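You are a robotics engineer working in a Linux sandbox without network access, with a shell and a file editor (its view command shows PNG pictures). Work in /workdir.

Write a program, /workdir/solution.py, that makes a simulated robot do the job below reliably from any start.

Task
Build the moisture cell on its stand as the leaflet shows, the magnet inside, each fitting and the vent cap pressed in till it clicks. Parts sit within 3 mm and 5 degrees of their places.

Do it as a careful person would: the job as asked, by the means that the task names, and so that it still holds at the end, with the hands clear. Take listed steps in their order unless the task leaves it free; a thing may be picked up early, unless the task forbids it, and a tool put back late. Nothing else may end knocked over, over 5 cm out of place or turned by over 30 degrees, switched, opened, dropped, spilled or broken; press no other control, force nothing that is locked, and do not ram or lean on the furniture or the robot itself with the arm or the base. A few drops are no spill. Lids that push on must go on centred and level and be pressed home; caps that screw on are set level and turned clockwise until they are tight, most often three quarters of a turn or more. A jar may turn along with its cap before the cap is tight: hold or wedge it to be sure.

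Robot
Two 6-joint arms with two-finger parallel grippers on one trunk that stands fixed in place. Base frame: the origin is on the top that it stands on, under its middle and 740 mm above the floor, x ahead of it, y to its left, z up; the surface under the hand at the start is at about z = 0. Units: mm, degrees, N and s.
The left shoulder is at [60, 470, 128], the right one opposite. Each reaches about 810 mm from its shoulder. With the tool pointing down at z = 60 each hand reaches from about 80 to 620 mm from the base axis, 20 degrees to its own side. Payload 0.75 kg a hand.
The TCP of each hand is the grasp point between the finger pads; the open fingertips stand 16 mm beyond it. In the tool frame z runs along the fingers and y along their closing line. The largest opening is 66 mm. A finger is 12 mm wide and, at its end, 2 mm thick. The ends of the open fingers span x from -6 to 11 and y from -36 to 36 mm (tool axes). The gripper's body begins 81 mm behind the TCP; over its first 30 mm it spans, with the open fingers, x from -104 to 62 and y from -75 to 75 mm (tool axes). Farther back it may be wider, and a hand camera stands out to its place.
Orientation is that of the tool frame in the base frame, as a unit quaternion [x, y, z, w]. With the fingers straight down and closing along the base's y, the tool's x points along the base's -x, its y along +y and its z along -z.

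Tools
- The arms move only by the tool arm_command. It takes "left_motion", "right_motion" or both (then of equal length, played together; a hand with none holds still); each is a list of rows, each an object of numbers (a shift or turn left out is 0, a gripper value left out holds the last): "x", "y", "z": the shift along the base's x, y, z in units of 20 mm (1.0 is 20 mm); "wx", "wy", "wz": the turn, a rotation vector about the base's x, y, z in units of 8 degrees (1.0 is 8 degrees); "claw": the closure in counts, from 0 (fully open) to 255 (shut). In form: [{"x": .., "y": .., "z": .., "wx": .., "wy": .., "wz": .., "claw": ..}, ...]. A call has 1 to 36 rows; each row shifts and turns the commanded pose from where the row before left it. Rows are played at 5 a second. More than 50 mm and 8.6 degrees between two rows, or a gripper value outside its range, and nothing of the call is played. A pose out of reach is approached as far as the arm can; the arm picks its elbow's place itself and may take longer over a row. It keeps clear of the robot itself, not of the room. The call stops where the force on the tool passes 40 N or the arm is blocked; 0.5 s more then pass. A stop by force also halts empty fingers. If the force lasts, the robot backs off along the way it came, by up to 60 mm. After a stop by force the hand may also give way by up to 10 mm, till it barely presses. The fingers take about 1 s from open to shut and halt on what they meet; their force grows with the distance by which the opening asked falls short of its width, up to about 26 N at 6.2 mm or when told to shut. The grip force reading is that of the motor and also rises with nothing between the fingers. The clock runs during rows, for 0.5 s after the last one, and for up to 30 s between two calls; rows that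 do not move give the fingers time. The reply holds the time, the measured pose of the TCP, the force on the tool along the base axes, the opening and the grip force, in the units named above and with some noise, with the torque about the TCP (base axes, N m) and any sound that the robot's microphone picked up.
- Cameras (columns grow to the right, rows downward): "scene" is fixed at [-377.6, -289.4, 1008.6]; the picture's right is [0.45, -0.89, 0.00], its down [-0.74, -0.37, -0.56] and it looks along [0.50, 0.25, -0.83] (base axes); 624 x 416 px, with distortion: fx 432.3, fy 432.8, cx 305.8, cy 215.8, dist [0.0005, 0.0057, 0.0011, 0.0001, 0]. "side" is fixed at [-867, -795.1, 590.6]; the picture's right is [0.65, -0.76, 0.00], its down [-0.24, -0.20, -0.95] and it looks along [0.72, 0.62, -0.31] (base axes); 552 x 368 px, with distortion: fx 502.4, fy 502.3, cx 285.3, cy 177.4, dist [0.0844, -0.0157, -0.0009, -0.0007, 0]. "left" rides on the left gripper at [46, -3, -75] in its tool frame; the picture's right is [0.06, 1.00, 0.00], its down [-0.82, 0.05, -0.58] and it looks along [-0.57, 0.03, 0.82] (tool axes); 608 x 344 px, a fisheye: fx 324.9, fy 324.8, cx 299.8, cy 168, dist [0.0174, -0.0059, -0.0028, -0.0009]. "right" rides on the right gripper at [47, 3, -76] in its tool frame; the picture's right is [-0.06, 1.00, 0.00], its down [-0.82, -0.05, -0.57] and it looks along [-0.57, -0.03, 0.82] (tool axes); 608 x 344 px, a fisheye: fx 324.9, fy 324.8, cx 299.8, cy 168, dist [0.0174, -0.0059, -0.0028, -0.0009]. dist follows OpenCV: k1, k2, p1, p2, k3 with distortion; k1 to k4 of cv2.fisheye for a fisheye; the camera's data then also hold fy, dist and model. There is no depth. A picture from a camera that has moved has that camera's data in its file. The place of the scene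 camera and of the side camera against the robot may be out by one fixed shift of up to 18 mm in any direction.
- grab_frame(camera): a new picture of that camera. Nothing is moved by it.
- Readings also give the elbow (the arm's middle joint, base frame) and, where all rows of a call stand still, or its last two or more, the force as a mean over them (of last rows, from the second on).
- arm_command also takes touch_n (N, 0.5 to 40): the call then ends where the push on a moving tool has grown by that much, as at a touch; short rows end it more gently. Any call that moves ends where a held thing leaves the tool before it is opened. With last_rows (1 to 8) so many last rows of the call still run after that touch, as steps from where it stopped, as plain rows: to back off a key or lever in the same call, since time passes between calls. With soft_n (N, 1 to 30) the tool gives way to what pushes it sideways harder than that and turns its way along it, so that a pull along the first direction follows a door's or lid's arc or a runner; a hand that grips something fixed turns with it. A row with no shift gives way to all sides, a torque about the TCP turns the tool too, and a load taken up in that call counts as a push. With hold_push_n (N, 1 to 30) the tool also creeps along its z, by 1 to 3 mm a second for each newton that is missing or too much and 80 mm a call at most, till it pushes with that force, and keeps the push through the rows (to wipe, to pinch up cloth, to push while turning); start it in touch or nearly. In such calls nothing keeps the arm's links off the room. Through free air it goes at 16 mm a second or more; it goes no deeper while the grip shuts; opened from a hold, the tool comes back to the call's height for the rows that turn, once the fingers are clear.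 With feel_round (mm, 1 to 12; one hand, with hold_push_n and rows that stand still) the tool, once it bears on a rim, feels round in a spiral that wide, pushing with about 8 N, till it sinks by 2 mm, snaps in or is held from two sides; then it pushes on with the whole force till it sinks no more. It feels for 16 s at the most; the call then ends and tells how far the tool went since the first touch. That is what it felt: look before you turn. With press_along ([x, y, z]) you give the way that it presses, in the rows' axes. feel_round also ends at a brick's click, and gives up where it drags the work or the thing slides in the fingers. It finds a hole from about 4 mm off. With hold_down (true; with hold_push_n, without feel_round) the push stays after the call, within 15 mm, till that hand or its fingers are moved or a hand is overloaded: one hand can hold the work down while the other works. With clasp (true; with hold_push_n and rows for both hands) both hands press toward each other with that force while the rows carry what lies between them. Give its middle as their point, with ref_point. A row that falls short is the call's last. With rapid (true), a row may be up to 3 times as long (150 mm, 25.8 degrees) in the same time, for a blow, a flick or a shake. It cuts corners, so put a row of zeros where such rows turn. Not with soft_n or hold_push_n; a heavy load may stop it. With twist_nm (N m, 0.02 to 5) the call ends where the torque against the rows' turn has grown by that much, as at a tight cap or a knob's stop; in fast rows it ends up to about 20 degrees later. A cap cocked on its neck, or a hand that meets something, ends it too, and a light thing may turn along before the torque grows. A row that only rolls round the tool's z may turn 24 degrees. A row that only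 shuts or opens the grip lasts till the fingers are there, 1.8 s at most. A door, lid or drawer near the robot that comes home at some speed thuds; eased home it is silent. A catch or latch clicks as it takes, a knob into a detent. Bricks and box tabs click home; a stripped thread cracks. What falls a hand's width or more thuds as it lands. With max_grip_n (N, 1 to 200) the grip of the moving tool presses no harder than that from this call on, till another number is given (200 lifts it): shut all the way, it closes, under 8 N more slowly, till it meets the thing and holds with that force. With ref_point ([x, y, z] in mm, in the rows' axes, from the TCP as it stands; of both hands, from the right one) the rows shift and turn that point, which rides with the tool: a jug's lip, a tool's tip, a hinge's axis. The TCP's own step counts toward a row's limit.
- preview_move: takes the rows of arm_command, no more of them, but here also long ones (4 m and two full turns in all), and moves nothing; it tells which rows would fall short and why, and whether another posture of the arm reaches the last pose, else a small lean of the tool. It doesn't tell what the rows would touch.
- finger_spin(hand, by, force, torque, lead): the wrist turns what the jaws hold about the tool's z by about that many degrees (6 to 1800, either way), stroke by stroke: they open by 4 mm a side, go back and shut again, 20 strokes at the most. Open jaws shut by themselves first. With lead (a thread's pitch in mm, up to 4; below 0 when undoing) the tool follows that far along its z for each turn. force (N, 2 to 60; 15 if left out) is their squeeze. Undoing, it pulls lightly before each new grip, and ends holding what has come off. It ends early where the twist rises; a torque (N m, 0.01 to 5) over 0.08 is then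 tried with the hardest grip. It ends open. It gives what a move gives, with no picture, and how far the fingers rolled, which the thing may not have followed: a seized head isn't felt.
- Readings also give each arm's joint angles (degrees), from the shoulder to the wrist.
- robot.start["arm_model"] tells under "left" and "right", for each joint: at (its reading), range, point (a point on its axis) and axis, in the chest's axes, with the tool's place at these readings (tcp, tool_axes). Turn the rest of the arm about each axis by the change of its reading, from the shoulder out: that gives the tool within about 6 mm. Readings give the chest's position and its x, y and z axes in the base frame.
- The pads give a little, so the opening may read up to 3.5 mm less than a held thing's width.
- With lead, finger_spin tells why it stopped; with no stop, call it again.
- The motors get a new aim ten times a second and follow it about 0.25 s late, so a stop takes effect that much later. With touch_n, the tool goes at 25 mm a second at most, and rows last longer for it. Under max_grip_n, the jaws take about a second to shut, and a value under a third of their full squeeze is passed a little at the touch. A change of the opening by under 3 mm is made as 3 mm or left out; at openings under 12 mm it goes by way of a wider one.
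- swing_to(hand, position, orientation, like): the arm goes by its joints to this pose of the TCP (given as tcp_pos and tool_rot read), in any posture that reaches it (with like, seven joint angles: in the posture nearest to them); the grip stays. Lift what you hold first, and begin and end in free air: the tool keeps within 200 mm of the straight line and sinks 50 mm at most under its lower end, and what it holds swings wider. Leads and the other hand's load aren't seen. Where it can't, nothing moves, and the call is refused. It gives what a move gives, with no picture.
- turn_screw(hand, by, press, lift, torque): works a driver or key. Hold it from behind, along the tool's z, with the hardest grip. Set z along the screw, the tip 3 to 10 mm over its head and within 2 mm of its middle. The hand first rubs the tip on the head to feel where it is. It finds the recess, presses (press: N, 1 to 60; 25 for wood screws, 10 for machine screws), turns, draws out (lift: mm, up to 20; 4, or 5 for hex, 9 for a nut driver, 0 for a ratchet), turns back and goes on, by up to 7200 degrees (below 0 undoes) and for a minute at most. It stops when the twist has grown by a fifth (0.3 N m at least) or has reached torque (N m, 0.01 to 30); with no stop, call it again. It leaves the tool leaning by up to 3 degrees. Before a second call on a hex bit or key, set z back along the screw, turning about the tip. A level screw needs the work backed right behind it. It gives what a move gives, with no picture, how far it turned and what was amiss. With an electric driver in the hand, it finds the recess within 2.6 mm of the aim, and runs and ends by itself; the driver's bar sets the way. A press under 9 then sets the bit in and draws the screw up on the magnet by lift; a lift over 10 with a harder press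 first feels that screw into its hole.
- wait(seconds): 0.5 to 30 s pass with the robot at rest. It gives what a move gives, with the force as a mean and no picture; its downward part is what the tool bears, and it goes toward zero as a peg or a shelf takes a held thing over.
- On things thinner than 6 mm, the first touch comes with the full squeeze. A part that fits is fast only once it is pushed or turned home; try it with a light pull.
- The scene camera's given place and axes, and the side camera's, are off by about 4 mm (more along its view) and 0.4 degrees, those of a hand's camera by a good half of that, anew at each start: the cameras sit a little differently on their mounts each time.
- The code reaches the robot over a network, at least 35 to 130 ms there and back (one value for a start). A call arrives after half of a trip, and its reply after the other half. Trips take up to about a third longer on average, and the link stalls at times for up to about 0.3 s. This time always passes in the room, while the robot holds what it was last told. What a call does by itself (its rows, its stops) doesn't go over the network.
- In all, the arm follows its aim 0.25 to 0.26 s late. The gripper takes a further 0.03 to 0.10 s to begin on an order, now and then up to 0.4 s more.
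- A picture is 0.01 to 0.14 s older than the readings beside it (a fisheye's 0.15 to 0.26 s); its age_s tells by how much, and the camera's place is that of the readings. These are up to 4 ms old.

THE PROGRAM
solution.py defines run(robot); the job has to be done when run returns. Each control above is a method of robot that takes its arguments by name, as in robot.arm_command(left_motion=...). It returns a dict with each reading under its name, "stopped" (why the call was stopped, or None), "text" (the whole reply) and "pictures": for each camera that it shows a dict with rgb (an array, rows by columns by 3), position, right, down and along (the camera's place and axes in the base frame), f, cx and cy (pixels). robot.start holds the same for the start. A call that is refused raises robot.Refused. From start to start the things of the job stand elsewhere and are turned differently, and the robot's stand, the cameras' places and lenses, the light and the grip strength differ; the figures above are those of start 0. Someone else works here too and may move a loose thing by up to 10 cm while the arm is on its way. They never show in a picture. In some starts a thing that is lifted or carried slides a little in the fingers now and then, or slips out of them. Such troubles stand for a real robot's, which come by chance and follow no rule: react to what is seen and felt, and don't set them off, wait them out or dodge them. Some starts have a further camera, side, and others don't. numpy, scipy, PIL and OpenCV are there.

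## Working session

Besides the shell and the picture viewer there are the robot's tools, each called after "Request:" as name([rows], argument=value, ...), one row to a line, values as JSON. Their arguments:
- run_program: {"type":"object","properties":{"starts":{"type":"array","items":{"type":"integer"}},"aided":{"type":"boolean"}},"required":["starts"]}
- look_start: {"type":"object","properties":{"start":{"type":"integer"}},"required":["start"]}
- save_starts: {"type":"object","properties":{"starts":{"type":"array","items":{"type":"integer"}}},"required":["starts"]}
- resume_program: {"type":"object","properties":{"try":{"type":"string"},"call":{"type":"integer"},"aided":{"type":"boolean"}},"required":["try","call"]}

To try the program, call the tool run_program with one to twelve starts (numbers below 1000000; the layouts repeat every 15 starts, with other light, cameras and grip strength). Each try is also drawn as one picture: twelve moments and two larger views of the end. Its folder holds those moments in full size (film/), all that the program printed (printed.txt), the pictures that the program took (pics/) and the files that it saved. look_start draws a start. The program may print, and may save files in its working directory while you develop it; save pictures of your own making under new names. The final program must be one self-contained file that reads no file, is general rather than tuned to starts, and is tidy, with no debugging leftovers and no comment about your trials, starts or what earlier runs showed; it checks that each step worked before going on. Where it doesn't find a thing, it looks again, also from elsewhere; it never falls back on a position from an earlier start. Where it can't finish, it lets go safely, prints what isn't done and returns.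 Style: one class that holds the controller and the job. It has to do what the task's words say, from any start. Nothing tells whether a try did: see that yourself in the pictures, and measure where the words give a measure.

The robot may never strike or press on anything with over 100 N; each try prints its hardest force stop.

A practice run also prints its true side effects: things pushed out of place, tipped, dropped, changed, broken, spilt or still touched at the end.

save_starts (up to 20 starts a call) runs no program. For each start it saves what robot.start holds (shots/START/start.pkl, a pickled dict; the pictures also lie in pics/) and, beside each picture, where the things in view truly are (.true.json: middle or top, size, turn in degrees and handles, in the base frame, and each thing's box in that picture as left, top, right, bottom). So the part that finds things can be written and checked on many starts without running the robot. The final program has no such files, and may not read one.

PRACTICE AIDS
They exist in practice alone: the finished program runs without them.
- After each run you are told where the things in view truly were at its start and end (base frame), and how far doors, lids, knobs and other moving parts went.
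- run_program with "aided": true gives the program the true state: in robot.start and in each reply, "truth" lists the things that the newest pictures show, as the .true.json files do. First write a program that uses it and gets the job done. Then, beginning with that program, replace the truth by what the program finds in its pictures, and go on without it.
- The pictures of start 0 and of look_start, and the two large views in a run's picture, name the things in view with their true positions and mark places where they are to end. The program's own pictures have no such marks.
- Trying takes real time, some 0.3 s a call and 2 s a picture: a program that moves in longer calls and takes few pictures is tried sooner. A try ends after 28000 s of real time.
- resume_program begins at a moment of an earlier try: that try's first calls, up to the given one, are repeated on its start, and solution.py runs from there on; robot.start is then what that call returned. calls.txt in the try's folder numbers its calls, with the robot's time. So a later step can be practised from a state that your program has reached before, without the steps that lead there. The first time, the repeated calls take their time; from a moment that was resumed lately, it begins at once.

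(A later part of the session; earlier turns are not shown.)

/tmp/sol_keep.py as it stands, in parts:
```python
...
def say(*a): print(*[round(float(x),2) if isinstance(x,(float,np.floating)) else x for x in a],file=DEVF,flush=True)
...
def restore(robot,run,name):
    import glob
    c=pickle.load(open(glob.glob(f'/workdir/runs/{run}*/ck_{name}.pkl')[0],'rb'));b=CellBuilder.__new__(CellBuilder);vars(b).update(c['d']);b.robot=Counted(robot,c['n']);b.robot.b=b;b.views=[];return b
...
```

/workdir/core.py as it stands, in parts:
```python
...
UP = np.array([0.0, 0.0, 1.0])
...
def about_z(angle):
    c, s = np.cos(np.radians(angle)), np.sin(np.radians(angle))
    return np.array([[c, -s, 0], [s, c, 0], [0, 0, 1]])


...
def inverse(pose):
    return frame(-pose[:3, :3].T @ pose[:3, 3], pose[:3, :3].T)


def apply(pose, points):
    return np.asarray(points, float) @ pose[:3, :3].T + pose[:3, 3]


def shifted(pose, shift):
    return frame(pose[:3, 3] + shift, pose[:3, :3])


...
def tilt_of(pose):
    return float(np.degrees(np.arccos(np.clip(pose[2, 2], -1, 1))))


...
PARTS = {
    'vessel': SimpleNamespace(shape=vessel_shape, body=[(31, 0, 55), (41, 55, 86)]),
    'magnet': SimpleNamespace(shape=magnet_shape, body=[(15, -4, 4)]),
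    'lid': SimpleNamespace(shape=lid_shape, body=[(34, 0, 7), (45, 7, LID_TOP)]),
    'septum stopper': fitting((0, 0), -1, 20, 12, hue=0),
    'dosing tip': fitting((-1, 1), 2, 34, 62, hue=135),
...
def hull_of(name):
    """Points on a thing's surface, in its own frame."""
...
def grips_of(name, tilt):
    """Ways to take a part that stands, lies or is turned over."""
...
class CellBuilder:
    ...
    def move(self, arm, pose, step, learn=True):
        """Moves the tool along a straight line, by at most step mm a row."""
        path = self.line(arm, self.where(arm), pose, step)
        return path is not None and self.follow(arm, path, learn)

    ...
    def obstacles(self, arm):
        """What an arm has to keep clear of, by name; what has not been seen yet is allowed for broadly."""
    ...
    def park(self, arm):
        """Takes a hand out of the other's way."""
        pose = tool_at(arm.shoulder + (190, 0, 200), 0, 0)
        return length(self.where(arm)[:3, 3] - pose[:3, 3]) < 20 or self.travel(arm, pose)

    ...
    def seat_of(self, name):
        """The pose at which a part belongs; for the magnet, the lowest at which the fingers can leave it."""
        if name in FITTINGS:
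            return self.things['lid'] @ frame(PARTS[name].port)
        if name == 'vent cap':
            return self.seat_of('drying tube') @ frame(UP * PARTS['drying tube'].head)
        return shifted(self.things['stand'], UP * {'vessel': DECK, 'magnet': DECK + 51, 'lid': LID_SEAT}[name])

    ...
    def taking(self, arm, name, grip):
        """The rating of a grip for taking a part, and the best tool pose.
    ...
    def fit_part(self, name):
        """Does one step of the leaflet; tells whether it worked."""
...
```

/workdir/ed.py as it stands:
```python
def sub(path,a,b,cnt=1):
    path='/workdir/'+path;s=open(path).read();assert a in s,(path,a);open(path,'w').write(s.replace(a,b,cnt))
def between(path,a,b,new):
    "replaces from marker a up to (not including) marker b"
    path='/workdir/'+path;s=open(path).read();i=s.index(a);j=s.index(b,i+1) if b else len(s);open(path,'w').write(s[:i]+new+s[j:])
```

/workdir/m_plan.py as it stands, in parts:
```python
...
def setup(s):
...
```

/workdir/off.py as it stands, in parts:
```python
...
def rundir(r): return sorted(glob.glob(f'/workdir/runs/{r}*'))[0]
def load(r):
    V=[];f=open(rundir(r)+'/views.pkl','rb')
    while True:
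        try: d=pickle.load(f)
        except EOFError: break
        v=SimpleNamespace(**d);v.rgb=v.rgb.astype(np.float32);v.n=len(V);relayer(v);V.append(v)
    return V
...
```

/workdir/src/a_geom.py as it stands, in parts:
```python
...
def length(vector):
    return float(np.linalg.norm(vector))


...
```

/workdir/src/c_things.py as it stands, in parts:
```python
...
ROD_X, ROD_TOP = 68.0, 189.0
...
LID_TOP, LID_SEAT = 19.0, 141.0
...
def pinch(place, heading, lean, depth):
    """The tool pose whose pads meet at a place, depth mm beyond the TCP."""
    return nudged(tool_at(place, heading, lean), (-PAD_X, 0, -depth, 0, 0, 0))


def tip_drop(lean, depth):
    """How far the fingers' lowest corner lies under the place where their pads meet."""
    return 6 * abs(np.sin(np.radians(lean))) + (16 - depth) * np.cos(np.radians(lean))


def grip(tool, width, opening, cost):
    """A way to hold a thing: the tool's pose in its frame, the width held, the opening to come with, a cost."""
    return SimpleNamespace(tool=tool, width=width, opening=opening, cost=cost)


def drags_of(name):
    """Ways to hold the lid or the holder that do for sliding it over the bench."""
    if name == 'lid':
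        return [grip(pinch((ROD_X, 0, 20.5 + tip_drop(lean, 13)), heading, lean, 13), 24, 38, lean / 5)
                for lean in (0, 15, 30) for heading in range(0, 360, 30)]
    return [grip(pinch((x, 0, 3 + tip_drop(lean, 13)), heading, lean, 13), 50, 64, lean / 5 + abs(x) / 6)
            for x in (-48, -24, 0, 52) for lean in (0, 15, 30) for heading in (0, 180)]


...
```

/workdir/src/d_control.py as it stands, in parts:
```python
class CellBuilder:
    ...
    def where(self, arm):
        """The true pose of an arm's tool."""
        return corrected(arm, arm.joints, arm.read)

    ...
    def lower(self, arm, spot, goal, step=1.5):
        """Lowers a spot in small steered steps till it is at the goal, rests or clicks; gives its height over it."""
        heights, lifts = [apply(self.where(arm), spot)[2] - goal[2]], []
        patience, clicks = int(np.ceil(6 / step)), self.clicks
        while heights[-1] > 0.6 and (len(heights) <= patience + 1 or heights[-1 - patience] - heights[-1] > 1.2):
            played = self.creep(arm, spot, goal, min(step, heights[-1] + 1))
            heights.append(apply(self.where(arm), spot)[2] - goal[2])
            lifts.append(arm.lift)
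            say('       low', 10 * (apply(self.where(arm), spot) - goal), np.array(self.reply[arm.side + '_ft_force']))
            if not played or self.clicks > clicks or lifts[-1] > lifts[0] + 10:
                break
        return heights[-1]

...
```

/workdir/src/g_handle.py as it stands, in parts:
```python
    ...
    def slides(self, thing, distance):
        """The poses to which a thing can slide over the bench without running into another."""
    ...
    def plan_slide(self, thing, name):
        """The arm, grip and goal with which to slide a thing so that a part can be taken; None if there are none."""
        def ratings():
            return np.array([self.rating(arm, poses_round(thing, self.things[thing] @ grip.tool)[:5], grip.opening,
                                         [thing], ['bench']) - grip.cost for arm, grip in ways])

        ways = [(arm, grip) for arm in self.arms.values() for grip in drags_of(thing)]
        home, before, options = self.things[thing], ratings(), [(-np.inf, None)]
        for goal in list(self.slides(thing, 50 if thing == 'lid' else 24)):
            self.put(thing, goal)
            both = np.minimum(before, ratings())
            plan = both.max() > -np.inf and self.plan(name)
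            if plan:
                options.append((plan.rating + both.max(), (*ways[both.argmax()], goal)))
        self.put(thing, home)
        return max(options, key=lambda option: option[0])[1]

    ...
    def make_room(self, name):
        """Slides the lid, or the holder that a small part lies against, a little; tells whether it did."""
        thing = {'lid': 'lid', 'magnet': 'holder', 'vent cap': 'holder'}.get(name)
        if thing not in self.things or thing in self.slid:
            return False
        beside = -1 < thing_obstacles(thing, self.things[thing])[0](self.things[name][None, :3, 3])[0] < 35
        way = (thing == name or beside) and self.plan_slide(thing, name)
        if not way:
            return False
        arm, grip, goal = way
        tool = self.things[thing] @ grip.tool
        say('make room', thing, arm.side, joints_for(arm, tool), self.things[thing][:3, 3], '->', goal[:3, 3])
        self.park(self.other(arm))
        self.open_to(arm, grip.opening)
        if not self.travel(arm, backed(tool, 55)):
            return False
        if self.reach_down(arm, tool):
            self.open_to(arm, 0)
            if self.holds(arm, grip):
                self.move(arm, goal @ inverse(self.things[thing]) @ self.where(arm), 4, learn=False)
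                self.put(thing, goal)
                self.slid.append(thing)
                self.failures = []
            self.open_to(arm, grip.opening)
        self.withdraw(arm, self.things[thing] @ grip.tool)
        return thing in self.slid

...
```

```bash
cd /workdir; grep -n -A14 'def lead' src/a_geom.py; grep -n 'FRICTION\|STIFFNESS' src/a_geom.py | head; cat > /tmp/a.py <<'E'
from off import *
np.set_printoptions(precision=2)
def plays(r):
    f=open(rundir(r)+'/plays.pkl','rb');o=[]
    while True:
        try:o.append(pickle.load(f))
        except EOFError:return o
import re
for r,tag,F in (('034_start69','septum stopper',(-1.3,-5.9,-2.8)),('034_start69','dosing tip',(-0.6,-1.5,-1.7)),('034_start57','dosing tip',(1.5,3.1,-1.0)),('034_start72','dosing tip',(0.3,3.6,-0.1))):
    P=[p for p in plays(r) if p['tag']==tag]
    k=min(range(len(P)),key=lambda i:length(np.array(P[i]['F'])-F));print(r,tag,P[k]['q'])
    for a,b in zip(P[k-6:k+3],P[k-5:k+4]): print('  ',b['n'],'daim',b['aim']-a['aim'],'dq',b['q']-a['q'],'F',np.array(b['F']),'dz',round(b['read'][2,3]-a['read'][2,3],1))
E
PYTHONPATH=.:$PYTHONPATH python3 /tmp/a.py
```

```text
195:def lead(arm, q):
196-    """How far each joint's command has to lie beyond q, for its sag and its friction."""
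197-    elbow, wrist, _ = links(arm, q)
198-    load = (0.006 * elbow + 0.013 * wrist - 0.019 * arm.shoulder) @ about_z(q[0])[:, 0]
199-    sag = np.array([0, -0.16 * (load - 2.5), 0, 0, 0, 0])
200-    return arm.lag + sag + arm.way * np.array([0.3, 0.2 + 0.08 * abs(load), 0.4, 0.12, 0.1, 0.1])
201-
202-
203-def levers(arm, q, spot):
204-    """How far a spot that rides with the tool goes for one degree of each joint."""
205-    here = apply(true_pose(arm, q), spot)
206-    return np.array([(apply(true_pose(arm, q + 0.1 * e), spot) - here) / 0.1 for e in np.eye(6)]).T
207-
208-
209-def corrected(arm, q, pose):
124:STIFFNESS = np.array([0.75, 4.6, 4.0, 1.4, 2.5, 0.18])     # N m a degree
034_start69 septum stopper [ 80.29  37.63  40.34   1.11  86.71   2.01]
   319 daim [-0.00 -0.14  0.54 -0.01 -0.24 -0.01] dq [-0.02 -0.11  0.31  0.17 -0.19 -0.01] F [  2.00  12.10   3.80] dz -0.6
   320 daim [-0.00 -0.13  0.53 -0.33 -0.27 -0.01] dq [ 0.04 -0.03 -0.12 -0.13  0.70  0.04] F [ 0.90  1.50 -0.90] dz 0.3
   321 daim [-0.00 -0.13  0.53 -0.07 -0.70 -0.01] dq [-0.01 -0.05  0.46 -0.13 -1.08  0.05] F [  1.50  11.40   4.90] dz -1.3
   322 daim [ 0.00 -0.13  0.52  0.04 -0.18 -0.01] dq [ 0.04 -0.15  0.91 -0.12 -0.51  0.09] F [  4.50  12.90   4.30] dz -3.5
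   323 daim [ 0.00 -0.12  0.50  0.05 -0.29 -0.01] dq [ 0.02 -0.40  1.03 -0.00 -0.63  0.01] F [  2.60  13.00   4.40] dz -1.6
   324 daim [ 0.00 -0.11  0.48  0.00 -0.38 -0.01] dq [-0.02  0.08 -0.82  0.00  1.06 -0.16] F [-1.30 -5.90 -2.80] dz 3.2
   325 daim [ 0.00 -0.12  0.50  0.05 -0.73 -0.01] dq [ 0.02 -0.06 -0.02  0.02 -0.75  0.20] F [ 1.90  6.90  2.90] dz 1.4
   326 daim [ 0.17  2.61 -5.29 -0.34  3.75  0.90] dq [ 0.14  1.42 -3.61 -0.18  2.92  0.24] F [-0.50 -8.30 -3.20] dz 4.7
   328 daim [-0.00  0.00  0.00 -0.09  0.41  0.00] dq [-0.05  0.02 -0.08 -0.17  0.63  0.49] F [ -2.20 -10.90  -3.40] dz -0.3
034_start69 dosing tip [ 72.62  28.07  62.07  32.29  65.09 -54.19]
   399 daim [ 0.00 -0.01  0.30  0.07 -0.25 -0.17] dq [-0.03  0.01  0.08  0.10 -0.34 -0.00] F [ 2.80  8.10  1.90] dz 0.0
   400 daim [ 0.00 -0.01  0.30  0.08 -0.10 -0.17] dq [-0.01 -0.06  0.34  0.16 -0.40 -0.08] F [ 2.00  7.60  1.80] dz -0.9
   401 daim [ 0.00 -0.00  0.29  0.05 -0.03 -0.16] dq [-0.00  0.07  0.45 -0.00 -0.22 -0.10] F [ 2.70  9.20  1.30] dz -3.4
   402 daim [ 0.00 -0.00  0.29  0.12 -0.13 -0.19] dq [ 0.01 -0.07  0.27  0.45  0.07 -0.78] F [ 2.40  8.60  1.20] dz -0.4
   403 daim [-0.00 -0.00  0.29 -0.37 -0.31 -0.09] dq [ 0.02  0.03 -0.05 -0.31 -0.20  0.14] F [ 2.50  7.90  2.30] dz -0.2
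   404 daim [-0.00 -0.00  0.29  0.03 -0.16 -0.15] dq [-0.05 -0.03  0.36  0.13  0.20 -0.17] F [-0.60 -1.50 -1.70] dz -2.2
   405 daim [-0.00  0.00  0.28  0.33 -0.51 -0.18] dq [ 0.01  0.04 -0.09 -0.06 -0.23  0.14] F [ 1.00  2.70 -0.30] dz 0.4
   406 daim [ 0.00  0.00  0.28  0.09 -0.30 -0.18] dq [-0.04  0.05 -0.09  0.11 -0.06 -0.07] F [ 0.90  2.90  0.90] dz 0.4
   407 daim [ 0.00  0.00  0.28  0.07 -0.18 -0.17] dq [ 0.02 -0.09  0.16  0.03 -0.36  0.01] F [ 0.40  2.10  1.70] dz 0.3
034_start57 dosing tip [ 75.11  29.45  60.40  25.55  63.84 -57.38]
   291 daim [-0.00  0.00  0.00 -0.30 -0.41  0.03] dq [-0.00  0.06 -0.16 -0.20 -0.12  0.14] F [ 1.60  5.90  0.60] dz 0.4
   292 daim [ 0.00  0.00  0.00  0.05 -0.23 -0.02] dq [ 0.06 -0.20  0.62 -0.07 -1.14  0.04] F [ 2.00  7.20  1.20] dz -0.6
   293 daim [ 0.00 -0.00  0.00  0.06  0.34 -0.03] dq [-0.02 -0.07  0.13  0.18 -0.05 -0.20] F [ 2.50  7.20  1.30] dz 0.1
   294 daim [ 0.00 -0.00  0.29  0.31 -0.36 -0.14] dq [ 0.04  0.01  0.02 -0.12  0.08  0.08] F [ 1.90  8.50  1.10] dz -0.5
   295 daim [ 0.00 -0.00  0.29  0.06 -0.26 -0.14] dq [-0.07 -0.15  0.53  0.36 -0.22 -0.29] F [ 1.80  8.20  1.10] dz -1.2
   296 daim [-0.00  0.00  0.29  0.04 -0.40 -0.13] dq [ 0.04 -0.02 -0.03 -0.13 -0.06 -0.04] F [ 1.50  3.10 -1.00] dz 0.3
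   297 daim [-0.00 -0.00  0.29  0.04 -0.35 -0.13] dq [-0.00 -0.08  0.16  0.12 -0.19 -0.09] F [ 0.20  4.30  0.90] dz 0.2
   298 daim [-0.00  0.00  0.29 -0.01 -0.32 -0.11] dq [ 0.01  0.10 -0.20 -0.01 -0.11 -0.10] F [ 1.20  6.00  2.70] dz 0.5
   299 daim [ 0.08  1.62 -3.20 -1.00  2.43  2.11] dq [ 0.05  0.26 -1.54 -0.91  1.31  1.43] F [-1.50 -7.10 -2.40] dz 4.7
034_start72 dosing tip [ 75.04  29.11  61.10  25.94  63.53 -57.26]
   276 daim [ 0.00 -0.00  0.00  0.04 -0.12 -0.02] dq [ 0.02 -0.08 -0.33 -0.10  0.04  0.03] F [-2.20 -4.20 -2.60] dz 2.8
   277 daim [ 0.00 -0.01  0.30  0.06 -0.26 -0.14] dq [-0.02  0.04 -0.15 -0.00 -0.24 -0.11] F [ 0.90  5.80  1.50] dz 0.9
   278 daim [ 0.00 -0.01  0.30  0.12  0.04 -0.17] dq [ 0.01 -0.05  0.72  0.11 -0.51 -0.17] F [ 2.50  7.50  2.10] dz -3.5
   279 daim [ 0.00 -0.00  0.29  0.12 -0.04 -0.17] dq [ 0.01 -0.12  0.70  0.59 -0.24 -0.75] F [ 0.90  5.70  0.70] dz -2.4
   280 daim [-0.00  0.00  0.29 -0.41 -0.27 -0.04] dq [-0.01  0.12  0.08 -0.46 -0.04  0.15] F [ 1.80  7.90  2.10] dz -2.4
   281 daim [ 0.00  0.00  0.28  0.40 -0.29 -0.18] dq [ 0.01 -0.09  0.16  0.13 -0.08 -0.06] F [ 0.30  3.60 -0.10] dz 0.1
   282 daim [ 0.00  0.00  0.28  0.08 -0.34 -0.15] dq [-0.05  0.05 -0.06  0.16  0.13 -0.06] F [ 0.80  7.00  2.00] dz -0.1
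   283 daim [-0.00  0.00  0.28  0.07 -0.37 -0.14] dq [ 0.01 -0.03  0.06 -0.01 -0.28 -0.01] F [ 0.80  5.20  1.30] dz 0.3
   284 daim [ 0.00  0.00  0.28  0.06 -0.26 -0.14] dq [-0.01 -0.04  0.35  0.06 -0.38 -0.18] F [ 1.00  5.30  1.50] dz -1.3
```

```bash
cd /workdir; cat > /tmp/a.py <<'E'
import glob,re,os,numpy as np
rows=[]
for d in sorted(glob.glob('runs/03[234]_start*')):
    seq=[];name='';ctx=''
    for l in open(d+'/dev.txt'):
        if ' T ' in l[:9]: continue
        m=re.match(r'\s+low \[(.*?)\] \[(.*?)\]',l)
        if m: seq.append((float(m[1].split()[2])/10,float(m[2].split()[2])));continue
        if seq:
            s=np.array(seq)
            if s[-1,0]>.6 and 'snap' not in l: rows.append((ctx,name,os.path.basename(d),s,l.strip()[:40]))
            seq=[]
        if l.startswith('plan'): name=l[5:12];ctx='take'
        if 'placing' in l: ctx='place'
        if l.startswith('press'): ctx='press'
for ctx in ('take','place','press'):
    R=[r for r in rows if r[0]==ctx];print(ctx,len(R),np.histogram([r[3][-1,1] for r in R],[-9,2,3,4,5,6,7,8,10,20])[0])
    for r in R:
        if r[3][-1,1]<5.5: print('  ',r[1],r[2],'h',r[3][-5:,0],'F',r[3][-5:,1],r[4])
E
python3 /tmp/a.py | cut -c1-190
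```

```text
take 0 [0 0 0 0 0 0 0 0 0]
place 86 [ 7  7  3  9  7  9  8 17 18]
   drying  032_start39 h [4.98 4.19 4.67 5.07 5.28] F [ 3.6 -2.9  1.9  1.9  4.3] BLOCKED 8.28 start 12.0 aside (0, 0)
   dosing  032_start44 h [7.27 7.05 7.06 6.77 6.17] F [1.9 2.1 1.6 2.8 1.8] BLOCKED 9.17 start 12.0 aside (0, 0)
   lid lef 032_start45 h [3.1  2.11 2.3  2.31 2.3 ] F [2.5 1.5 1.2 2.8 3.3] sits lid [-0.5 -0.1  1.1] 0.53 0.99
   lid lef 032_start47 h [1.08 0.78 0.88 0.66 0.83] F [0.9 3.1 2.8 5.1 4.5] sits lid [-0.0  0.7  0.3] 0.29 1.0
   vent ca 032_start48 h [3.9  3.72 2.86 2.85 2.84] F [3.2 2.1 4.7 3.6 1.7] BLOCKED 5.34 start 8 aside (0, 0)
   drying  032_start52 h [7.02 6.53 6.48 6.51 6.51] F [3.1 2.3 4.  5.9 4.5] BLOCKED 9.51 start 12.0 aside (0, 1.3)
   drying  032_start52 h [6.43 6.56 6.35 6.32 6.31] F [3.8 4.5 0.3 6.2 1.8] BLOCKED 9.31 start 12.0 aside (0, -1.3)
   drying  032_start52 h [6.06 6.03 6.16 6.09 6.12] F [3.6 3.8 3.  4.6 2.4] BLOCKED 9.12 start 12.0 aside (-1.3, 0)
   dosing  033_start48 h [6.16 6.17 6.19 6.18 5.  ] F [2.5 2.6 3.9 2.8 2.1] BLOCKED 8.0 start 12.0 aside (0, 0)
   magnet  033_start52 h [16.53 13.85 13.98 14.2  12.86] F [1.8 1.5 1.3 2.1 2.1] magnet inside 36 [-7.4  8.1 -1.7  3.0  0
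   drying  033_start55 h [7.2  7.23 6.5  6.91 6.63] F [ 3.9  3.5 -0.6  2.4  2.9] BLOCKED 9.63 start 12.0 aside (0, 0)
   lid lef 033_start56 h [1.6  1.69 1.51 1.6  1.1 ] F [2.2 3.2 3.7 2.9 4.4] sits lid [-0.6  0.0  0.4] 0.2 1.0
   drying  033_start56 h [8.55 7.97 7.98 7.99 8.01] F [3.5 3.6 3.5 4.2 5.2] BLOCKED 11.01 start 12.0 aside (0, 0)
   lid lef 033_start58 h [1.99 2.18 1.27 1.07 1.07] F [1.1 0.6 2.  3.5 4.1] sits lid [-0.1  0.3  0.2] 0.17 0.99
   dosing  033_start58 h [ 9.52  9.52 10.03  8.61  8.4 ] F [ 1.2 -0.5  0.7  2.5  2.2] BLOCKED 11.4 start 12.0 aside (0, 0)
   vent ca 033_start58 h [7.77 7.44 6.94 6.85 6.86] F [1.9 1.6 2.6 3.  3.9] BLOCKED 7.86 start 8 aside (0, 0)
   drying  033_start59 h [7.37 7.37 7.65 7.28 7.3 ] F [3.1 0.2 3.  5.1 4.1] BLOCKED 10.3 start 12.0 aside (0, 0)
   drying  033_start59 h [7.06 7.02 6.91 6.93 7.06] F [3.3 3.5 4.  5.2 4.9] BLOCKED 10.06 start 12.0 aside (0, 1.9)
   lid lef 033_start64 h [11.15  5.3   4.31  4.17  4.22] F [3.3 3.  3.1 3.3 5. ] load 46 [ 0.0  0.1 -0.1  0.1 -0.0 -0.0] 
   vent ca 033_start64 h [7.26 7.48 7.23 7.15 7.15] F [2.1 1.1 3.  4.9 4.3] BLOCKED 8.15 start 8 aside (0, 0)
   vent ca 034_start53 h [7.36 6.45 6.47 6.37 6.37] F [3.9 3.6 4.7 5.5 4.3] BLOCKED 7.37 start 8 aside (0, 0)
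   dosing  034_start57 h [13.39 12.27 12.53 12.75 13.25] F [ 1.1  1.1 -1.   0.9  2.7] BLOCKED 16.25 start 12.0 aside (0, 0)
   magnet  034_start67 h [10.    7.84  7.76  7.86  6.82] F [1.5 0.8 0.  1.5 1.2] magnet inside 36 [  4.8 -15.5   3.9  -3.
   vent ca 034_start67 h [2.27 1.39 1.39 1.15 1.2 ] F [4.5 4.3 4.9 1.7 0.9] press right 22.85 [78.0 17.8 63.8 -1.3 6
   septum  034_start69 h [11.55  8.07  6.48  9.7  11.05] F [ 4.9  4.3  4.4 -2.8  2.9] BLOCKED 14.05 start 12.0 aside (0, 0)
   dosing  034_start69 h [12.2   9.99 10.39 10.79 11.1 ] F [ 2.3 -1.7 -0.3  0.9  1.7] BLOCKED 14.1 start 12.0 aside (0, 0)
   vent ca 034_start69 h [2.76 2.76 2.26 2.35 2.19] F [3.8 4.8 4.6 2.9 5.2] press right 22.8 [79.2 17.4 64.1 -1.7 62
   dosing  034_start72 h [10.87 11.   10.94 11.22  9.92] F [ 2.1 -0.1  2.   1.3  1.5] BLOCKED 12.92 start 12.0 aside (0, 0)
   lid lef 034_start73 h [1.65 1.65 0.93 0.64 0.64] F [2.7 3.  2.8 5.4 5.1] sits lid [ 0.3 -0.2  0.4] 0.27 1.0
   lid lef 034_start81 h [2.23 1.85 1.85 1.66 1.17] F [0.5 1.6 1.3 2.4 3.4] sits lid [-0.7 -0.4  0.7] 0.24 0.99
press 153 [ 1  1  4 26 48 36 21 10  6]
   septum  032_start17 h [8.42 6.24 6.2  6.28 6.18] F [3.5 3.5 5.5 5.8 5.4] push 12 [148.9  -0.3 181.7] [-0.1  1.3 1
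   drain t 032_start17 h [8.75 7.1  6.42 6.38 6.28] F [3.2 2.2 0.2 4.1 4.5] push 12 [133.1 -20.3 196.0] [  0.1   0.8
   septum  032_start28 h [9.37 6.26 6.24 6.21 6.19] F [2.5 2.5 2.6 3.9 5. ] push 12 [152.0  -1.6 181.9] [ 0.7 -2.0  
   dosing  032_start28 h [7.86 6.27 5.64 5.63 5.62] F [3.4 2.2 4.  4.1 5.4] push 12 [ 136.0   13.6  196.0] [-1.3  1.
   vent ca 032_start28 h [9.61 6.52 6.   5.84 5.83] F [3.2 4.2 5.  5.1 5.4] push 12 [169.4 -19.7 260.7] [  0.1   0.3
   dosing  032_start39 h [9.28 7.18 6.69 6.68 6.46] F [2.4 3.7 4.  4.8 4. ] push 12 [ 134.1  110.3  195.7] [  1.1   
   drain t 032_start39 h [9.94 7.18 6.65 6.55 6.44] F [2.7 3.  4.  4.8 4.7] push 12 [ 133.6   75.9  195.9] [ 0.0 -3.
   vent ca 032_start39 h [9.01 7.3  7.44 7.21 7.13] F [3.4 2.4 3.1 4.3 3.6] push 12 [ 166.1   79.7  260.7] [  1.2   
   dosing  032_start44 h [8.2  6.47 6.66 6.32 6.32] F [-1.4  3.5  3.6  4.9  4.6] push 12 [ 138.4  110.0  195.2] [-1.5 -2.
   drain t 032_start44 h [9.56 6.85 6.25 6.06 5.99] F [2.5 2.2 3.1 3.9 5.4] push 12 [ 140.7   76.9  195.0] [  0.3   
   septum  032_start45 h [9.95 7.24 6.26 6.26 6.18] F [2.6 3.2 3.6 4.5 4.9] push 12 [152.7  -0.3 181.5] [  0.9   4.3
   septum  032_start46 h [8.28 6.58 6.53 6.52 6.56] F [2.  3.3 2.9 3.9 5.4] push 12 [145.5  -3.7 181.6] [  0.5   2.1
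   dosing  032_start46 h [11.93  6.82  6.39  6.71  6.56] F [2.9 3.  3.6 2.  5.1] push 12 [ 129.4   12.3  195.8] [  0.7   
   drain t 032_start46 h [10.53  7.56  6.5   6.45  6.4 ] F [2.4 2.4 3.4 3.9 5.4] push 12 [129.1 -21.5 195.9] [  0.5   5.3
   platinu 032_start48 h [6.01 4.21 4.21 4.33 4.23] F [3.6 2.1 1.  4.2 4.3] push 12 [ 167.3   14.6  212.2] [  0.3   
   dosing  032_start50 h [11.5   7.67  6.92  6.92  6.83] F [3.5 2.6 3.9 4.5 4.6] push 12 [ 138.7  113.7  196.0] [-0.3 -0.
   drain t 032_start50 h [7.67 6.18 6.26 5.92 6.14] F [3.  4.5 4.  2.5 3.8] push 12 [ 138.5   80.7  195.7] [  0.3   
   platinu 032_start51 h [9.12 7.12 6.22 6.22 6.21] F [3.1 1.9 3.4 4.2 4.1] push 12 [ 169.3   12.0  213.8] [ 0.4 -1.
   dosing  033_start52 h [8.88 6.79 6.73 6.77 6.71] F [3.1 3.2 4.8 5.  5.2] push 12 [ 139.8  115.9  195.6] [-0.8  2.
   dosing  033_start54 h [8.41 6.49 6.54 6.5  6.43] F [2.3 3.5 2.9 4.8 5.1] push 12 [ 135.3  110.0  195.6] [  1.2   
   drain t 033_start54 h [8.65 7.04 6.94 6.83 6.72] F [3.9 3.3 3.7 4.7 5.3] push 12 [ 135.1   75.6  195.7] [-0.6 -3.
   drying  033_start54 h [10.    7.28  7.2   7.2   7.12] F [2.3 2.7 3.8 4.  5.4] push 12 [ 165.3   79.1  245.7] [  0.3   
   dosing  033_start55 h [8.56 7.06 7.08 7.08 7.  ] F [1.5 3.8 4.6 3.8 5. ] push 12 [ 134.1  113.5  196.0] [  1.2   
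   drain t 033_start55 h [8.33 6.35 6.37 6.28 6.29] F [3.2 3.5 4.1 4.  5.1] push 12 [ 135.6   78.6  196.1] [  0.1   
   drying  033_start55 h [8.07 6.98 6.89 6.82 6.55] F [3.6 3.4 4.2 5.1 5.4] push 12 [ 167.4   80.1  246.1] [-0.1  4.
   dosing  033_start58 h [7.54 6.44 6.21 6.21 6.19] F [2.7 4.2 5.1 6.  4.6] push 12 [ 135.7   14.4  196.1] [-0.5  3.
   vent ca 033_start58 h [9.59 7.5  6.66 6.53 6.5 ] F [3.5 3.9 4.2 5.  5. ] push 12 [168.6 -18.8 261.4] [  0.8   4.3
   dosing  033_start59 h [9.31 6.79 6.78 6.78 6.79] F [3.  3.7 3.9 3.8 4.4] push 12 [ 139.2  112.7  196.1] [  0.8   
   drain t 033_start59 h [9.35 6.48 6.43 6.33 6.32] F [2.7 2.5 3.5 4.9 4.6] push 12 [ 139.5   77.4  195.8] [ 0.1 -1.
   platinu 033_start66 h [7.49 6.14 6.41 6.   6.  ] F [3.  3.2 3.  4.9 5.3] push 12 [ 168.3   13.3  213.5] [  2.0   
   drying  033_start66 h [7.29 5.7  5.69 5.49 5.52] F [3.7 4.7 5.6 6.6 4.8] push 12 [170.6 -21.0 245.5] [-0.5 -0.2 1
   drain t 034_start53 h [8.87 6.56 6.36 6.26 6.28] F [2.5 2.9 2.  3.8 4.2] push 12 [ 138.2   81.0  195.9] [-1.2  2.
   drying  034_start53 h [10.09  7.3   7.22  7.16  6.97] F [2.7 3.6 3.8 3.8 5.2] push 12 [ 169.8   82.2  246.1] [-0.5 -2.
   drain t 034_start57 h [8.74 6.77 6.68 6.85 6.64] F [1.5 2.7 2.8 2.7 5.3] push 12 [ 138.2   82.0  196.1] [-0.8  5.
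   drying  034_start57 h [8.16 6.72 6.82 6.94 6.79] F [1.8 2.2 1.1 2.5 4.5] push 12 [ 169.9   82.3  246.2] [  0.4   
   vent ca 034_start57 h [8.28 6.65 6.56 6.58 6.47] F [2.3 2.9 2.4 4.6 4.4] push 12 [ 169.7   83.6  261.1] [  0.8   
   septum  034_start65 h [10.45  7.45  6.95  7.03  6.82] F [2.8 3.3 2.4 3.3 3.8] push 12 [ 155.2   97.1  181.9] [  1.7   
   dosing  034_start65 h [11.95  6.86  6.68  6.59  6.61] F [3.9 4.1 3.4 3.9 5.2] push 12 [ 138.0  111.0  196.0] [  0.1   
   drain t 034_start65 h [11.94  8.03  7.67  7.77  7.48] F [2.8 3.3 3.2 1.7 2.7] push 12 [ 138.8   78.4  196.0] [-0.4  1.
   drying  034_start65 h [11.23  8.1   7.22  7.19  7.14] F [3.8 2.5 3.  3.  4. ] push 12 [ 170.6   82.2  246.4] [  0.5   
   dosing  034_start67 h [8.69 6.8  6.88 6.82 6.75] F [3.1 3.8 3.9 4.9 4.7] push 12 [ 141.0  115.6  196.3] [  0.9   
   vent ca 034_start67 h [9.27 8.18 7.27 7.16 6.98] F [3.  3.3 3.  4.6 4.1] push 12 [ 174.2   81.7  261.8] [  1.9   
   drain t 034_start69 h [8.2  7.14 6.37 6.05 6.05] F [1.5 2.7 2.2 3.3 5.2] push 12 [ 135.3   76.4  195.3] [-1.0  0.
   drying  034_start69 h [8.36 7.51 7.17 6.75 6.77] F [2.7 3.  2.6 3.8 4.7] push 12 [ 171.4   78.5  245.1] [  1.0   
   drain t 034_start70 h [8.18 6.29 6.31 6.42 6.26] F [3.4 2.6 3.  2.  4.7] push 12 [ 133.7   79.6  195.9] [  1.0   
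   drying  034_start70 h [10.16  7.04  6.86  6.89  6.81] F [3.7 2.4 0.5 2.8 4.4] push 12 [ 167.0   79.6  245.5] [  0.1   
   septum  034_start72 h [8.27 6.98 6.99 6.88 6.86] F [2.5 3.3 3.8 5.  4.7] push 12 [ 154.2   97.4  181.8] [ 0.7 -0.
   drain t 034_start72 h [7.81 6.32 6.2  6.41 6.4 ] F [2.1 2.5 3.4 3.7 4.8] push 12 [ 137.4   81.4  195.8] [  0.2   
   drying  034_start72 h [9.25 7.72 7.03 6.93 6.91] F [2.9 3.3 4.  4.3 3.9] push 12 [ 169.8   81.7  246.2] [  0.7   
   vent ca 034_start72 h [8.16 7.44 7.16 6.86 6.99] F [2.9 2.5 3.8 3.5 5.4] push 12 [ 168.8   82.7  261.2] [  1.0   
   platinu 034_start73 h [11.36  7.01  6.77  6.37  6.14] F [2.4 2.9 1.7 2.4 4.8] push 12 [ 169.1   13.5  214.3] [  0.1   
   dosing  034_start74 h [9.   7.6  7.35 7.25 7.21] F [-0.8  1.8  3.9  3.7  4.7] push 12 [ 138.9  112.5  196.1] [-0.3 -0.
   drain t 034_start74 h [10.13  7.86  7.17  7.11  7.02] F [2.8 3.3 3.2 1.5 5. ] push 12 [ 139.5   77.8  195.8] [  0.0   
   septum  034_start81 h [10.36  6.16  6.17  6.17  6.18] F [3.4 3.  4.3 3.8 5.1] push 12 [151.8  -2.4 181.6] [  1.0   4.3
   platinu 034_start81 h [7.72 6.56 6.45 6.24 6.26] F [3.6 4.1 5.3 4.7 4.3] push 12 [ 166.8   12.5  213.9] [-0.3  0.
   vent ca 034_start81 h [10.77  7.15  6.24  6.29  6.46] F [0.9 3.8 4.6 1.3 0.3] push 12 [169.0 -19.4 260.9] [-0.1  0.3 1
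```

```bash
cd /workdir; python3 - <<'E'
from ed import *
sub('src/d_control.py','''        """Lowers a spot in small steered steps till it is at the goal, rests or clicks; gives its height over it."""
''','''        """Lowers a spot in small steered steps till it is at the goal, rests or clicks; gives its height over it."""
        def rests():
            count = int(np.ceil((6 if arm.lift > 3.5 else 12) / step))      # without a force the arm may only sway
            return len(heights) > count + 1 and heights[-1 - count] - heights[-1] < 1.2

''')
sub('src/d_control.py','''        heights, lifts = [apply(self.where(arm), spot)[2] - goal[2]], []
        patience, clicks = int(np.ceil(6 / step)), self.clicks
        while heights[-1] > 0.6 and (len(heights) <= patience + 1 or heights[-1 - patience] - heights[-1] > 1.2):
''','''        heights, lifts, clicks = [apply(self.where(arm), spot)[2] - goal[2]], [], self.clicks
        while heights[-1] > 0.6 and not rests():
''')
E
python3 build.py >/dev/null
cat > m_moved.py <<'E'
from m_plan import *
import pickle
def cases(s,count=14):
    b=setup(s);dice=np.random.default_rng(s)
    for n in PARTS:
        if n in('vessel','magnet','lid','vent cap'):
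            home=b.things[n];k=0
            others=[o for key,g in b.obstacles(b.arms['left']).items() if key not in(n,'bench','other arm') for o in g]
            for _ in range(200):
                P=shifted(home,about_z(dice.uniform(0,360))[:,0]*dice.uniform(50,100));H=apply(P,hull_of(n))
                if min(o(H).min() for o in others)>5 and P[0,3]>-40:
                    b.things[n]=P;yield b,n;k+=1
                    if k==count: break
            b.things[n]=home
        b.things[n]=b.seat_of(n);b.in_rack.discard(n)
        if n=='magnet': del b.things[n]
def can(b,n): return any(b.taking(a,n,g)[0]>-np.inf for g in sorted(grips_of(n,0),key=lambda g:g.cost) for a in b.arms.values())
if __name__=='__main__':
  for s in map(int,sys.argv[1:]):
    bad=[];tot={}
    for b,n in cases(s):
        tot[n]=tot.get(n,0)+1
        if not can(b,n): bad.append((s,n,dict(b.things),set(b.in_rack)))
    print(s,tot,[(n,t[n][:2,3].round().tolist()) for _,n,t,_ in bad],flush=True)
    pickle.dump(bad,open(f'/tmp/bad{s}.pkl','wb'))
E
(timeout 560 python3 m_moved.py 0 1 2 3 4 5 6 7 & timeout 560 python3 m_moved.py 8 9 10 11 12 13 14; wait) 2>&1 | sort -n
```

```text
0 {'vessel': 14, 'magnet': 14, 'lid': 14, 'vent cap': 14} []
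1 {'vessel': 14, 'magnet': 14, 'lid': 14, 'vent cap': 14} []
2 {'vessel': 14, 'magnet': 14, 'lid': 14, 'vent cap': 14} []
3 {'vessel': 14, 'magnet': 14, 'lid': 14, 'vent cap': 14} [('magnet', [194.0, -160.0]), ('magnet', [186.0, -85.0]), ('vent cap', [178.0, -410.0])]
4 {'vessel': 14, 'magnet': 14, 'lid': 14, 'vent cap': 14} [('magnet', [204.0, -178.0]), ('vent cap', [66.0, -60.0]), ('vent cap', [70.0, -82.0])]
5 {'vessel': 14, 'magnet': 14, 'lid': 14, 'vent cap': 14} [('magnet', [105.0, -346.0]), ('magnet', [158.0, -409.0])]
6 {'vessel': 14, 'magnet': 14, 'lid': 14, 'vent cap': 14} [('magnet', [155.0, -382.0])]
7 {'vessel': 14, 'magnet': 14, 'lid': 14, 'vent cap': 14} []
8 {'vessel': 14, 'magnet': 14, 'lid': 14, 'vent cap': 14} [('magnet', [173.0, 17.0]), ('magnet', [162.0, 21.0]), ('magnet', [179.0, 11.0]), ('lid', [-31.0, 144.0]), ('lid', [7.0, 133.0]), ('lid', [32.0, 124.0]), ('lid', [37.0, 117.0]), ('vent cap', [202.0, 19.0]), ('vent cap', [69.0, 50.0])]
9 {'vessel': 14, 'magnet': 14, 'lid': 14, 'vent cap': 14} [('lid', [92.0, 266.0]), ('lid', [51.0, 204.0])]
10 {'vessel': 14, 'magnet': 14, 'lid': 14, 'vent cap': 14} [('magnet', [92.0, -335.0]), ('lid', [-13.0, 305.0]), ('lid', [12.0, 265.0]), ('lid', [6.0, 268.0]), ('lid', [20.0, 277.0]), ('lid', [121.0, 286.0])]
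11 {'vessel': 14, 'magnet': 14, 'lid': 14, 'vent cap': 14} [('magnet', [200.0, -82.0]), ('vent cap', [279.0, -28.0])]
12 {'vessel': 14, 'magnet': 14, 'lid': 14, 'vent cap': 14} []
13 {'vessel': 14, 'magnet': 14, 'lid': 14, 'vent cap': 14} [('magnet', [21.0, -66.0])]
14 {'vessel': 14, 'magnet': 14, 'lid': 14, 'vent cap': 14} []
```

```bash
cd /workdir; python3 - <<'E'
from ed import *
C,G='src/c_things.py','src/g_handle.py'
sub(C,'''    """Ways to hold the lid or the holder that do for sliding it over the bench."""
    if name == 'lid':
        return [grip(pinch((ROD_X, 0, 20.5 + tip_drop(lean, 13)), heading, lean, 13), 24, 38, lean / 5)
                for lean in (0, 15, 30) for heading in range(0, 360, 30)]
''','''    """Ways to hold the lid or the holder that do for sliding it; shut fingers can hook into the lid's middle port."""
    if name == 'lid':
        return [way for lean in (0, 15, 30) for heading in range(0, 360, 30) for way in (
            grip(pinch((ROD_X, 0, 20.5 + tip_drop(lean, 13)), heading, lean, 13), 24, 38, lean / 5),
            grip(pinch((0, 0, LID_TOP - 2), heading, lean, 16), 1, 0, 8 + abs(lean - 15) / 5))]
''')
sub(G,"for goal in list(self.slides(thing, 50 if thing == 'lid' else 24)):","for goal in [goal for far in ((50, 85) if thing == 'lid' else (24,)) for goal in self.slides(thing, far)]:")
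sub(G,'''                self.move(arm, goal @ inverse(self.things[thing]) @ self.where(arm), 4, learn=False)
''','''                pressed = shifted(self.where(arm), UP * -4 * (grip.opening == 0))
                self.move(arm, pressed, 4, learn=False)
                self.move(arm, goal @ inverse(self.things[thing]) @ pressed, 4, learn=False)
''')
E
python3 build.py >/dev/null
cat > /tmp/a.py <<'E'
from m_moved import *
for s in map(int,sys.argv[1:]):
    for _,n,things,rack in pickle.load(open(f'/tmp/bad{s}.pkl','rb')):
        if n!='lid': continue
        b=setup(s);b.things=things;b.in_rack=rack;t=time.time()
        w=b.plan_slide('lid','lid')
        print(s,things[n][:2,3].round(),w and (w[0].side,w[1].opening,round(180-tilt_of(w[1].tool)),w[2][:2,3].round()),round(time.time()-t),flush=True)
E
(PYTHONPATH=.:$PYTHONPATH timeout 560 python3 /tmp/a.py 8 9 & PYTHONPATH=.:$PYTHONPATH timeout 560 python3 /tmp/a.py 10; wait) 2>&1; cat exp/recap.py; cat build.py
```

```text
10 [-13.0 305.0] ('left', 0, 15, array([-13.0, 220.0])) 7
8 [-31.0 144.0] ('left', 0, 15, array([-31.0, 229.0])) 12
10 [  12.0  265.0] ('left', 38, 0, array([  12.0,  180.0])) 10
8 [   7.0  133.0] ('left', 0, 15, array([-35.0, 206.0])) 7
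8 [  32.0  124.0] ('left', 0, 30, array([-10.0, 197.0])) 6
10 [   6.0  268.0] ('left', 38, 0, array([  48.0,  194.0])) 11
8 [  37.0  117.0] ('left', 0, 30, array([ -6.0, 191.0])) 4
9 [  92.0  266.0] ('left', 0, 15, array([   7.0,  266.0])) 8
10 [  20.0  277.0] ('left', 0, 15, array([  20.0,  192.0])) 10
10 [ 121.0  286.0] ('left', 0, 15, array([ 206.0,  286.0])) 8
9 [  51.0  204.0] ('left', 0, 15, array([-22.0, 246.0])) 9
def run(robot):
    b=restore(robot,'029','drying tube')
    say('RESULT',b.fit_part('vent cap'))
    for arm in b.arms.values(): b.park(arm)
import sys,glob
parts=sorted(glob.glob('/workdir/src/[a-y]_*.py'))
src=''.join(open(p).read() for p in parts)
open('/workdir/core.py','w').write(src)
if len(sys.argv)>1:
    src+=''.join('\n'+open('/workdir/exp/'+a+'.py').read() for a in sys.argv[1:])
open('/workdir/solution.py','w').write(src)
compile(src,'solution.py','exec')
```

```bash
cd /workdir; cat > exp/relid.py <<'E'
def run(robot):
    b=restore(robot,'034_start68','magnet')
    say('RESULT',b.fit_part('lid'))
    for arm in b.arms.values(): b.park(arm)
E
python3 build.py dev relid
```

```text
(no output)
```

Request:
resume_program(try="034_start68", call=153, aided=true)

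```text
start 68: the program ran to its end; ended at 525 s after 98 calls; force stops 0; side effects: none; picture: runs/035_start68/film.png
truly, at the start (base frame, mm): titration vessel middle [133.0, 314.0, 43.0], turned 20.0 degrees; cell lid middle [9.0, 169.0, 14.0], turned -164.0 degrees; stirring magnet middle [234.0, -3.0, 4.0], turned -57.0 degrees; septum stopper middle [215.0, -167.0, 96.0], turned 59.0 degrees; dosing tip middle [156.0, -264.0, 78.0], turned 59.0 degrees; drain tip middle [195.0, -199.0, 72.0], turned 59.0 degrees; platinum electrode middle [234.0, -135.0, 85.0], turned 59.0 degrees; drying tube middle [176.0, -231.0, 128.0], turned 59.0 degrees; vent cap middle [124.0, -22.0, 12.0], turned -155.0 degrees; fitting holder middle [195.0, -199.0, 46.0], turned -121.0 degrees; leaflet middle [369.0, 376.0, 133.0], turned -87.0 degrees; small parts holder middle [60.0, -125.0, 11.0], turned -90.0 degrees
truly, at the end (base frame, mm): titration vessel middle [154.0, 99.0, 105.0], turned 9.0 degrees; cell lid middle [172.0, 99.0, 154.0], turned -90.0 degrees; stirring magnet middle [143.0, 96.0, 70.0], turned 78.0 degrees; septum stopper middle [215.0, -167.0, 96.0], turned 59.0 degrees; dosing tip middle [156.0, -264.0, 78.0], turned 59.0 degrees; drain tip middle [195.0, -199.0, 72.0], turned 59.0 degrees; platinum electrode middle [234.0, -135.0, 85.0], turned 59.0 degrees; drying tube middle [176.0, -231.0, 128.0], turned 59.0 degrees; vent cap middle [124.0, -22.0, 12.0], turned -155.0 degrees; leaflet middle [369.0, 376.0, 133.0], turned -87.0 degrees; fitting holder middle [195.0, -199.0, 46.0], turned -121.0 degrees
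```

```bash
cd /workdir; cut -c1-170 runs/035_start68/dev.txt | sed -n '/TAKE FAILED/,$p' | head -60
```

```text
  TAKE FAILED
  sight lid [ -9.9 -26.2   0.0] 0 match 0.05 sight 1.0 view 3 [0.05, 0.04]
  candidates lid [(0.4, [42.0, 103.0, -0.0], 0)]
  sight lid [ 0.2  0.7  0.0] 0 match 0.98 sight 1.0 view 5 [0.98, 0.98]
  sight lid [-0.6  0.4  0.0] 0 match 0.98 sight 1.0 view 6 [0.98]
  confirm lid [  41.8  104.1    1.0] -73 0 0.98 over 1.03
make room lid left [-107.5    7.3  127.5   42.8   40.3  -95.8] [  41.7  104.1    0.5] -> [ -0.8 177.7   0.5]
       low [  9.7 -10.4 118.3] [-0.6 -0.6  1.2]
       low [ 5.2 -5.3 92.0] [ 0.4 -0.7  3.2]
       low [  7.1   4.3  68.7] [-0.7  0.9  1.9]
       low [-3.9 -1.5 37.3] [-0.8 -0.4  2.3]
       low [-1.3 -7.6 11.2] [-0.5 -1.6  2.7]
       low [ 9.0 -9.8 -4.9] [-0.4 -1.4  5.8]
      T MOVED 195 arm_command lid [ 46.0  85.0  14.0] -> [   5.0  154.0   14.0] tilt 0 yaw -164.0
no plan or room made lid
  sight lid [ 0.9 -3.6  0.0] 0 match 1.0 sight 1.0 view 7 [1.0, 1.0]
  sight lid [ 0.5  0.2  0.0] 0 match 1.0 sight 0.85 view 8 [1.0]
  confirm lid [   0.4  174.2    1.0] -74 0 0.99 over 0.97
plan lid left 43.62 [-90.9  10.1 116.1 -13.8  51.5  81.9] lean 10.0 24
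  sight lid [-0.4  0.2 -0.0] 0 match 0.98 sight 0.73 view 9 [0.98]
       low [ -6.4   1.6 115.7] [ 1.2 -1.2  2.6]
       low [-9.7 -1.2 88.8] [-0.2 -1.6  2.2]
       low [-4.1  1.8 62.1] [ 0.8  0.1  2.8]
       low [-1.5 -0.3 35.2] [ 0.3 -1.3  1.7]
       low [-4.4  1.7 13.4] [-0.6 -1.7  2.7]
       low [-2.6  0.1 -5.6] [ 0.0 -0.4  2.3]
  grip miss [-0.1 -0.1  0.6  0.1 -0.0  0.0] moved [ 0.4 -0.4  0.5 -0.1 -0.0  0.0] op 22.5
  placing 30.02 0.0
      T 220 lid true-believed [-1.0 -2.2 -0.3] tilt 0 bel 0.39
  load 10 [ 0.1 -0.0  0.6 -0.1  0.1 -0.0] 0.99 | [ 0.0 -0.1  0.6 -0.2  0.2 -0.0] 0.99 
       low [ -1.1  -2.4 168.2] [-0.6 -1.0  1.5]
       low [  0.8  -1.5 135.3] [-0.7 -1.1  1.4]
       low [  3.7  -4.4 107.3] [ 0.0 -1.1  2.1]
       low [ 2.5 -5.4 77.3] [-0.4 -0.4  1.3]
       low [-2.0  4.9 34.4] [ 0.3 -0.8  2.4]
       low [ 5.4 -2.3 27.3] [ 0.0 -2.0  1.6]
       low [ 4.2 -0.2  3.3] [ 0.3  0.1  1.6]
      T 231 lid true-believed [-1.2 -2.3 -0.5] tilt 1 bel 0.48
  load 11 [-0.0 -0.0 -0.1  0.0  0.0 -0.0] 0.99 | [-0.2 -0.1 -0.2 -0.1  0.1 -0.0] 0.99 
       low [-0.0  0.4 90.2] [ 0.8 -1.4  2.0]
       low [-0.7 -1.1 79.5] [ 0.8 -0.3  3.0]
       low [-1.8 -2.0 68.5] [ 0.7  0.3  2.3]
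       low [-1.8  0.0 63.5] [ 0.0  2.2  2.1]
       low [ 1.2 -1.9 55.5] [-0.2  1.7  2.3]
       low [  0.1   1.1  36.3] [ 0.2  0.3  2.9]
       low [-0.7 -3.1 18.3] [ 0.5  0.6  1.7]
       low [-2.7 -2.0 13.3] [-0.4  0.8  4.4]
       low [-3.3 -2.4 11.2] [ 0.2  1.4  5.5]
       low [ 3.5 -4.5  6.4] [ 0.8  0.9  9.9]
       low [ 3.6 -3.5  6.4] [  1.0   0.3  10.3]
  sits lid [-0.1  0.1  0.6] 0.32 0.99
RESULT True
```

```bash
cd /workdir; cat final.py; python3 final.py; python3 lint.py solution.py; grep -n 'say(\|dev_\|\.tag\|checkpoint\|open(\|pickle\|truth' solution.py; sed -n 1,60p solution.py; tail -30 solution.py; awk 'length>120' solution.py | head
```

```text
"builds the clean self-contained solution.py from src"
import glob,re
src=''.join(open(p).read() for p in sorted(glob.glob('/workdir/src/[a-y]_*.py')))
out=[l for l in src.split('\n') if not re.match(r'\s*(say\(|checkpoint\(|self\.tag =|self\.dev_cal\(|self\.dev_fing =|if .*: say\()',l)]
src='\n'.join(out).replace('self.dev_res = ','').rstrip('\n')+'\n\n\ndef run(robot):\n    CellBuilder(robot).build()\n'
compile(src,'solution.py','exec');open('/workdir/solution.py','w').write(src)
"""Builds the moisture cell: vessel, magnet, lid, five fittings and vent cap.

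Poses are 4 x 4 matrices in the base frame; units are mm, degrees and N.
"""
from types import SimpleNamespace

import cv2
import numpy as np
from scipy.ndimage import map_coordinates
from scipy.spatial.transform import Rotation

UP = np.array([0.0, 0.0, 1.0])


# ---------------------------------------------------------------- poses

def turn(vector):
    """Rotation matrix of a rotation vector in degrees."""
    return cv2.Rodrigues(np.radians(np.asarray(vector, float)))[0]


def turn_of(rotation):
    """Rotation vector, in degrees, of a rotation matrix."""
    return Rotation.from_matrix(rotation).as_rotvec(degrees=True)


def about_z(angle):
    c, s = np.cos(np.radians(angle)), np.sin(np.radians(angle))
    return np.array([[c, -s, 0], [s, c, 0], [0, 0, 1]])


def about_y(angle):
    c, s = np.cos(np.radians(angle)), np.sin(np.radians(angle))
    return np.array([[c, 0, s], [0, 1, 0], [-s, 0, c]])


def frame(place=(0, 0, 0), rotation=np.eye(3)):
    pose = np.eye(4)
    pose[:3, :3], pose[:3, 3] = rotation, place
    return pose


def upright(place, yaw=0.0, tilt=0.0):
    """The pose of a thing that stands, or with a tilt of 90 or 180 degrees lies or is turned over."""
    return frame(place, about_z(yaw) @ about_y(tilt))


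def tool_at(place, heading, lean):
    """Tool pose whose fingers point down, leaning forward along a heading."""
    return frame(place, about_z(heading) @ about_y(180 - lean))


def inverse(pose):
    return frame(-pose[:3, :3].T @ pose[:3, 3], pose[:3, :3].T)


def apply(pose, points):
    return np.asarray(points, float) @ pose[:3, :3].T + pose[:3, 3]


                if self.sits(arm, name):
                    return True
            elif self.click_in(name, clicks):
                return True
        return False

    def assemble(self):
        """Does the leaflet's steps in their order, as far as they work."""
        if self.survey():
            for name in PARTS:
                if not self.fit_part(name):
                    break
                self.done.append(name)

    def build(self):
        """Builds the cell, leaves the hands empty and clear of it, and prints what is not done."""
        try:
            self.assemble()
        except Exception as error:
            print('Stopped by an error:', repr(error))
        for arm in self.arms.values():
            if arm.load is not None:
                self.leave(arm)
            self.park(arm)
        missing = [name for name in PARTS if name not in self.done]
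        print('Not fitted: ' + ', '.join(missing) if missing else 'The cell is built.')


def run(robot):
    CellBuilder(robot).build()
                     2 * radius + 13, (abs(lean) - 50) / 4 + 4 * (lean > 0)) for lean in (-52, -62, -75, -90, 58, 72, 90)]
        has_slid = slid.match > max(held.match + 0.2, 0.5 if name in LARGE else 0.65) and length(slid.pose[:3, 3] - pose[:3, 3]) > 3
```

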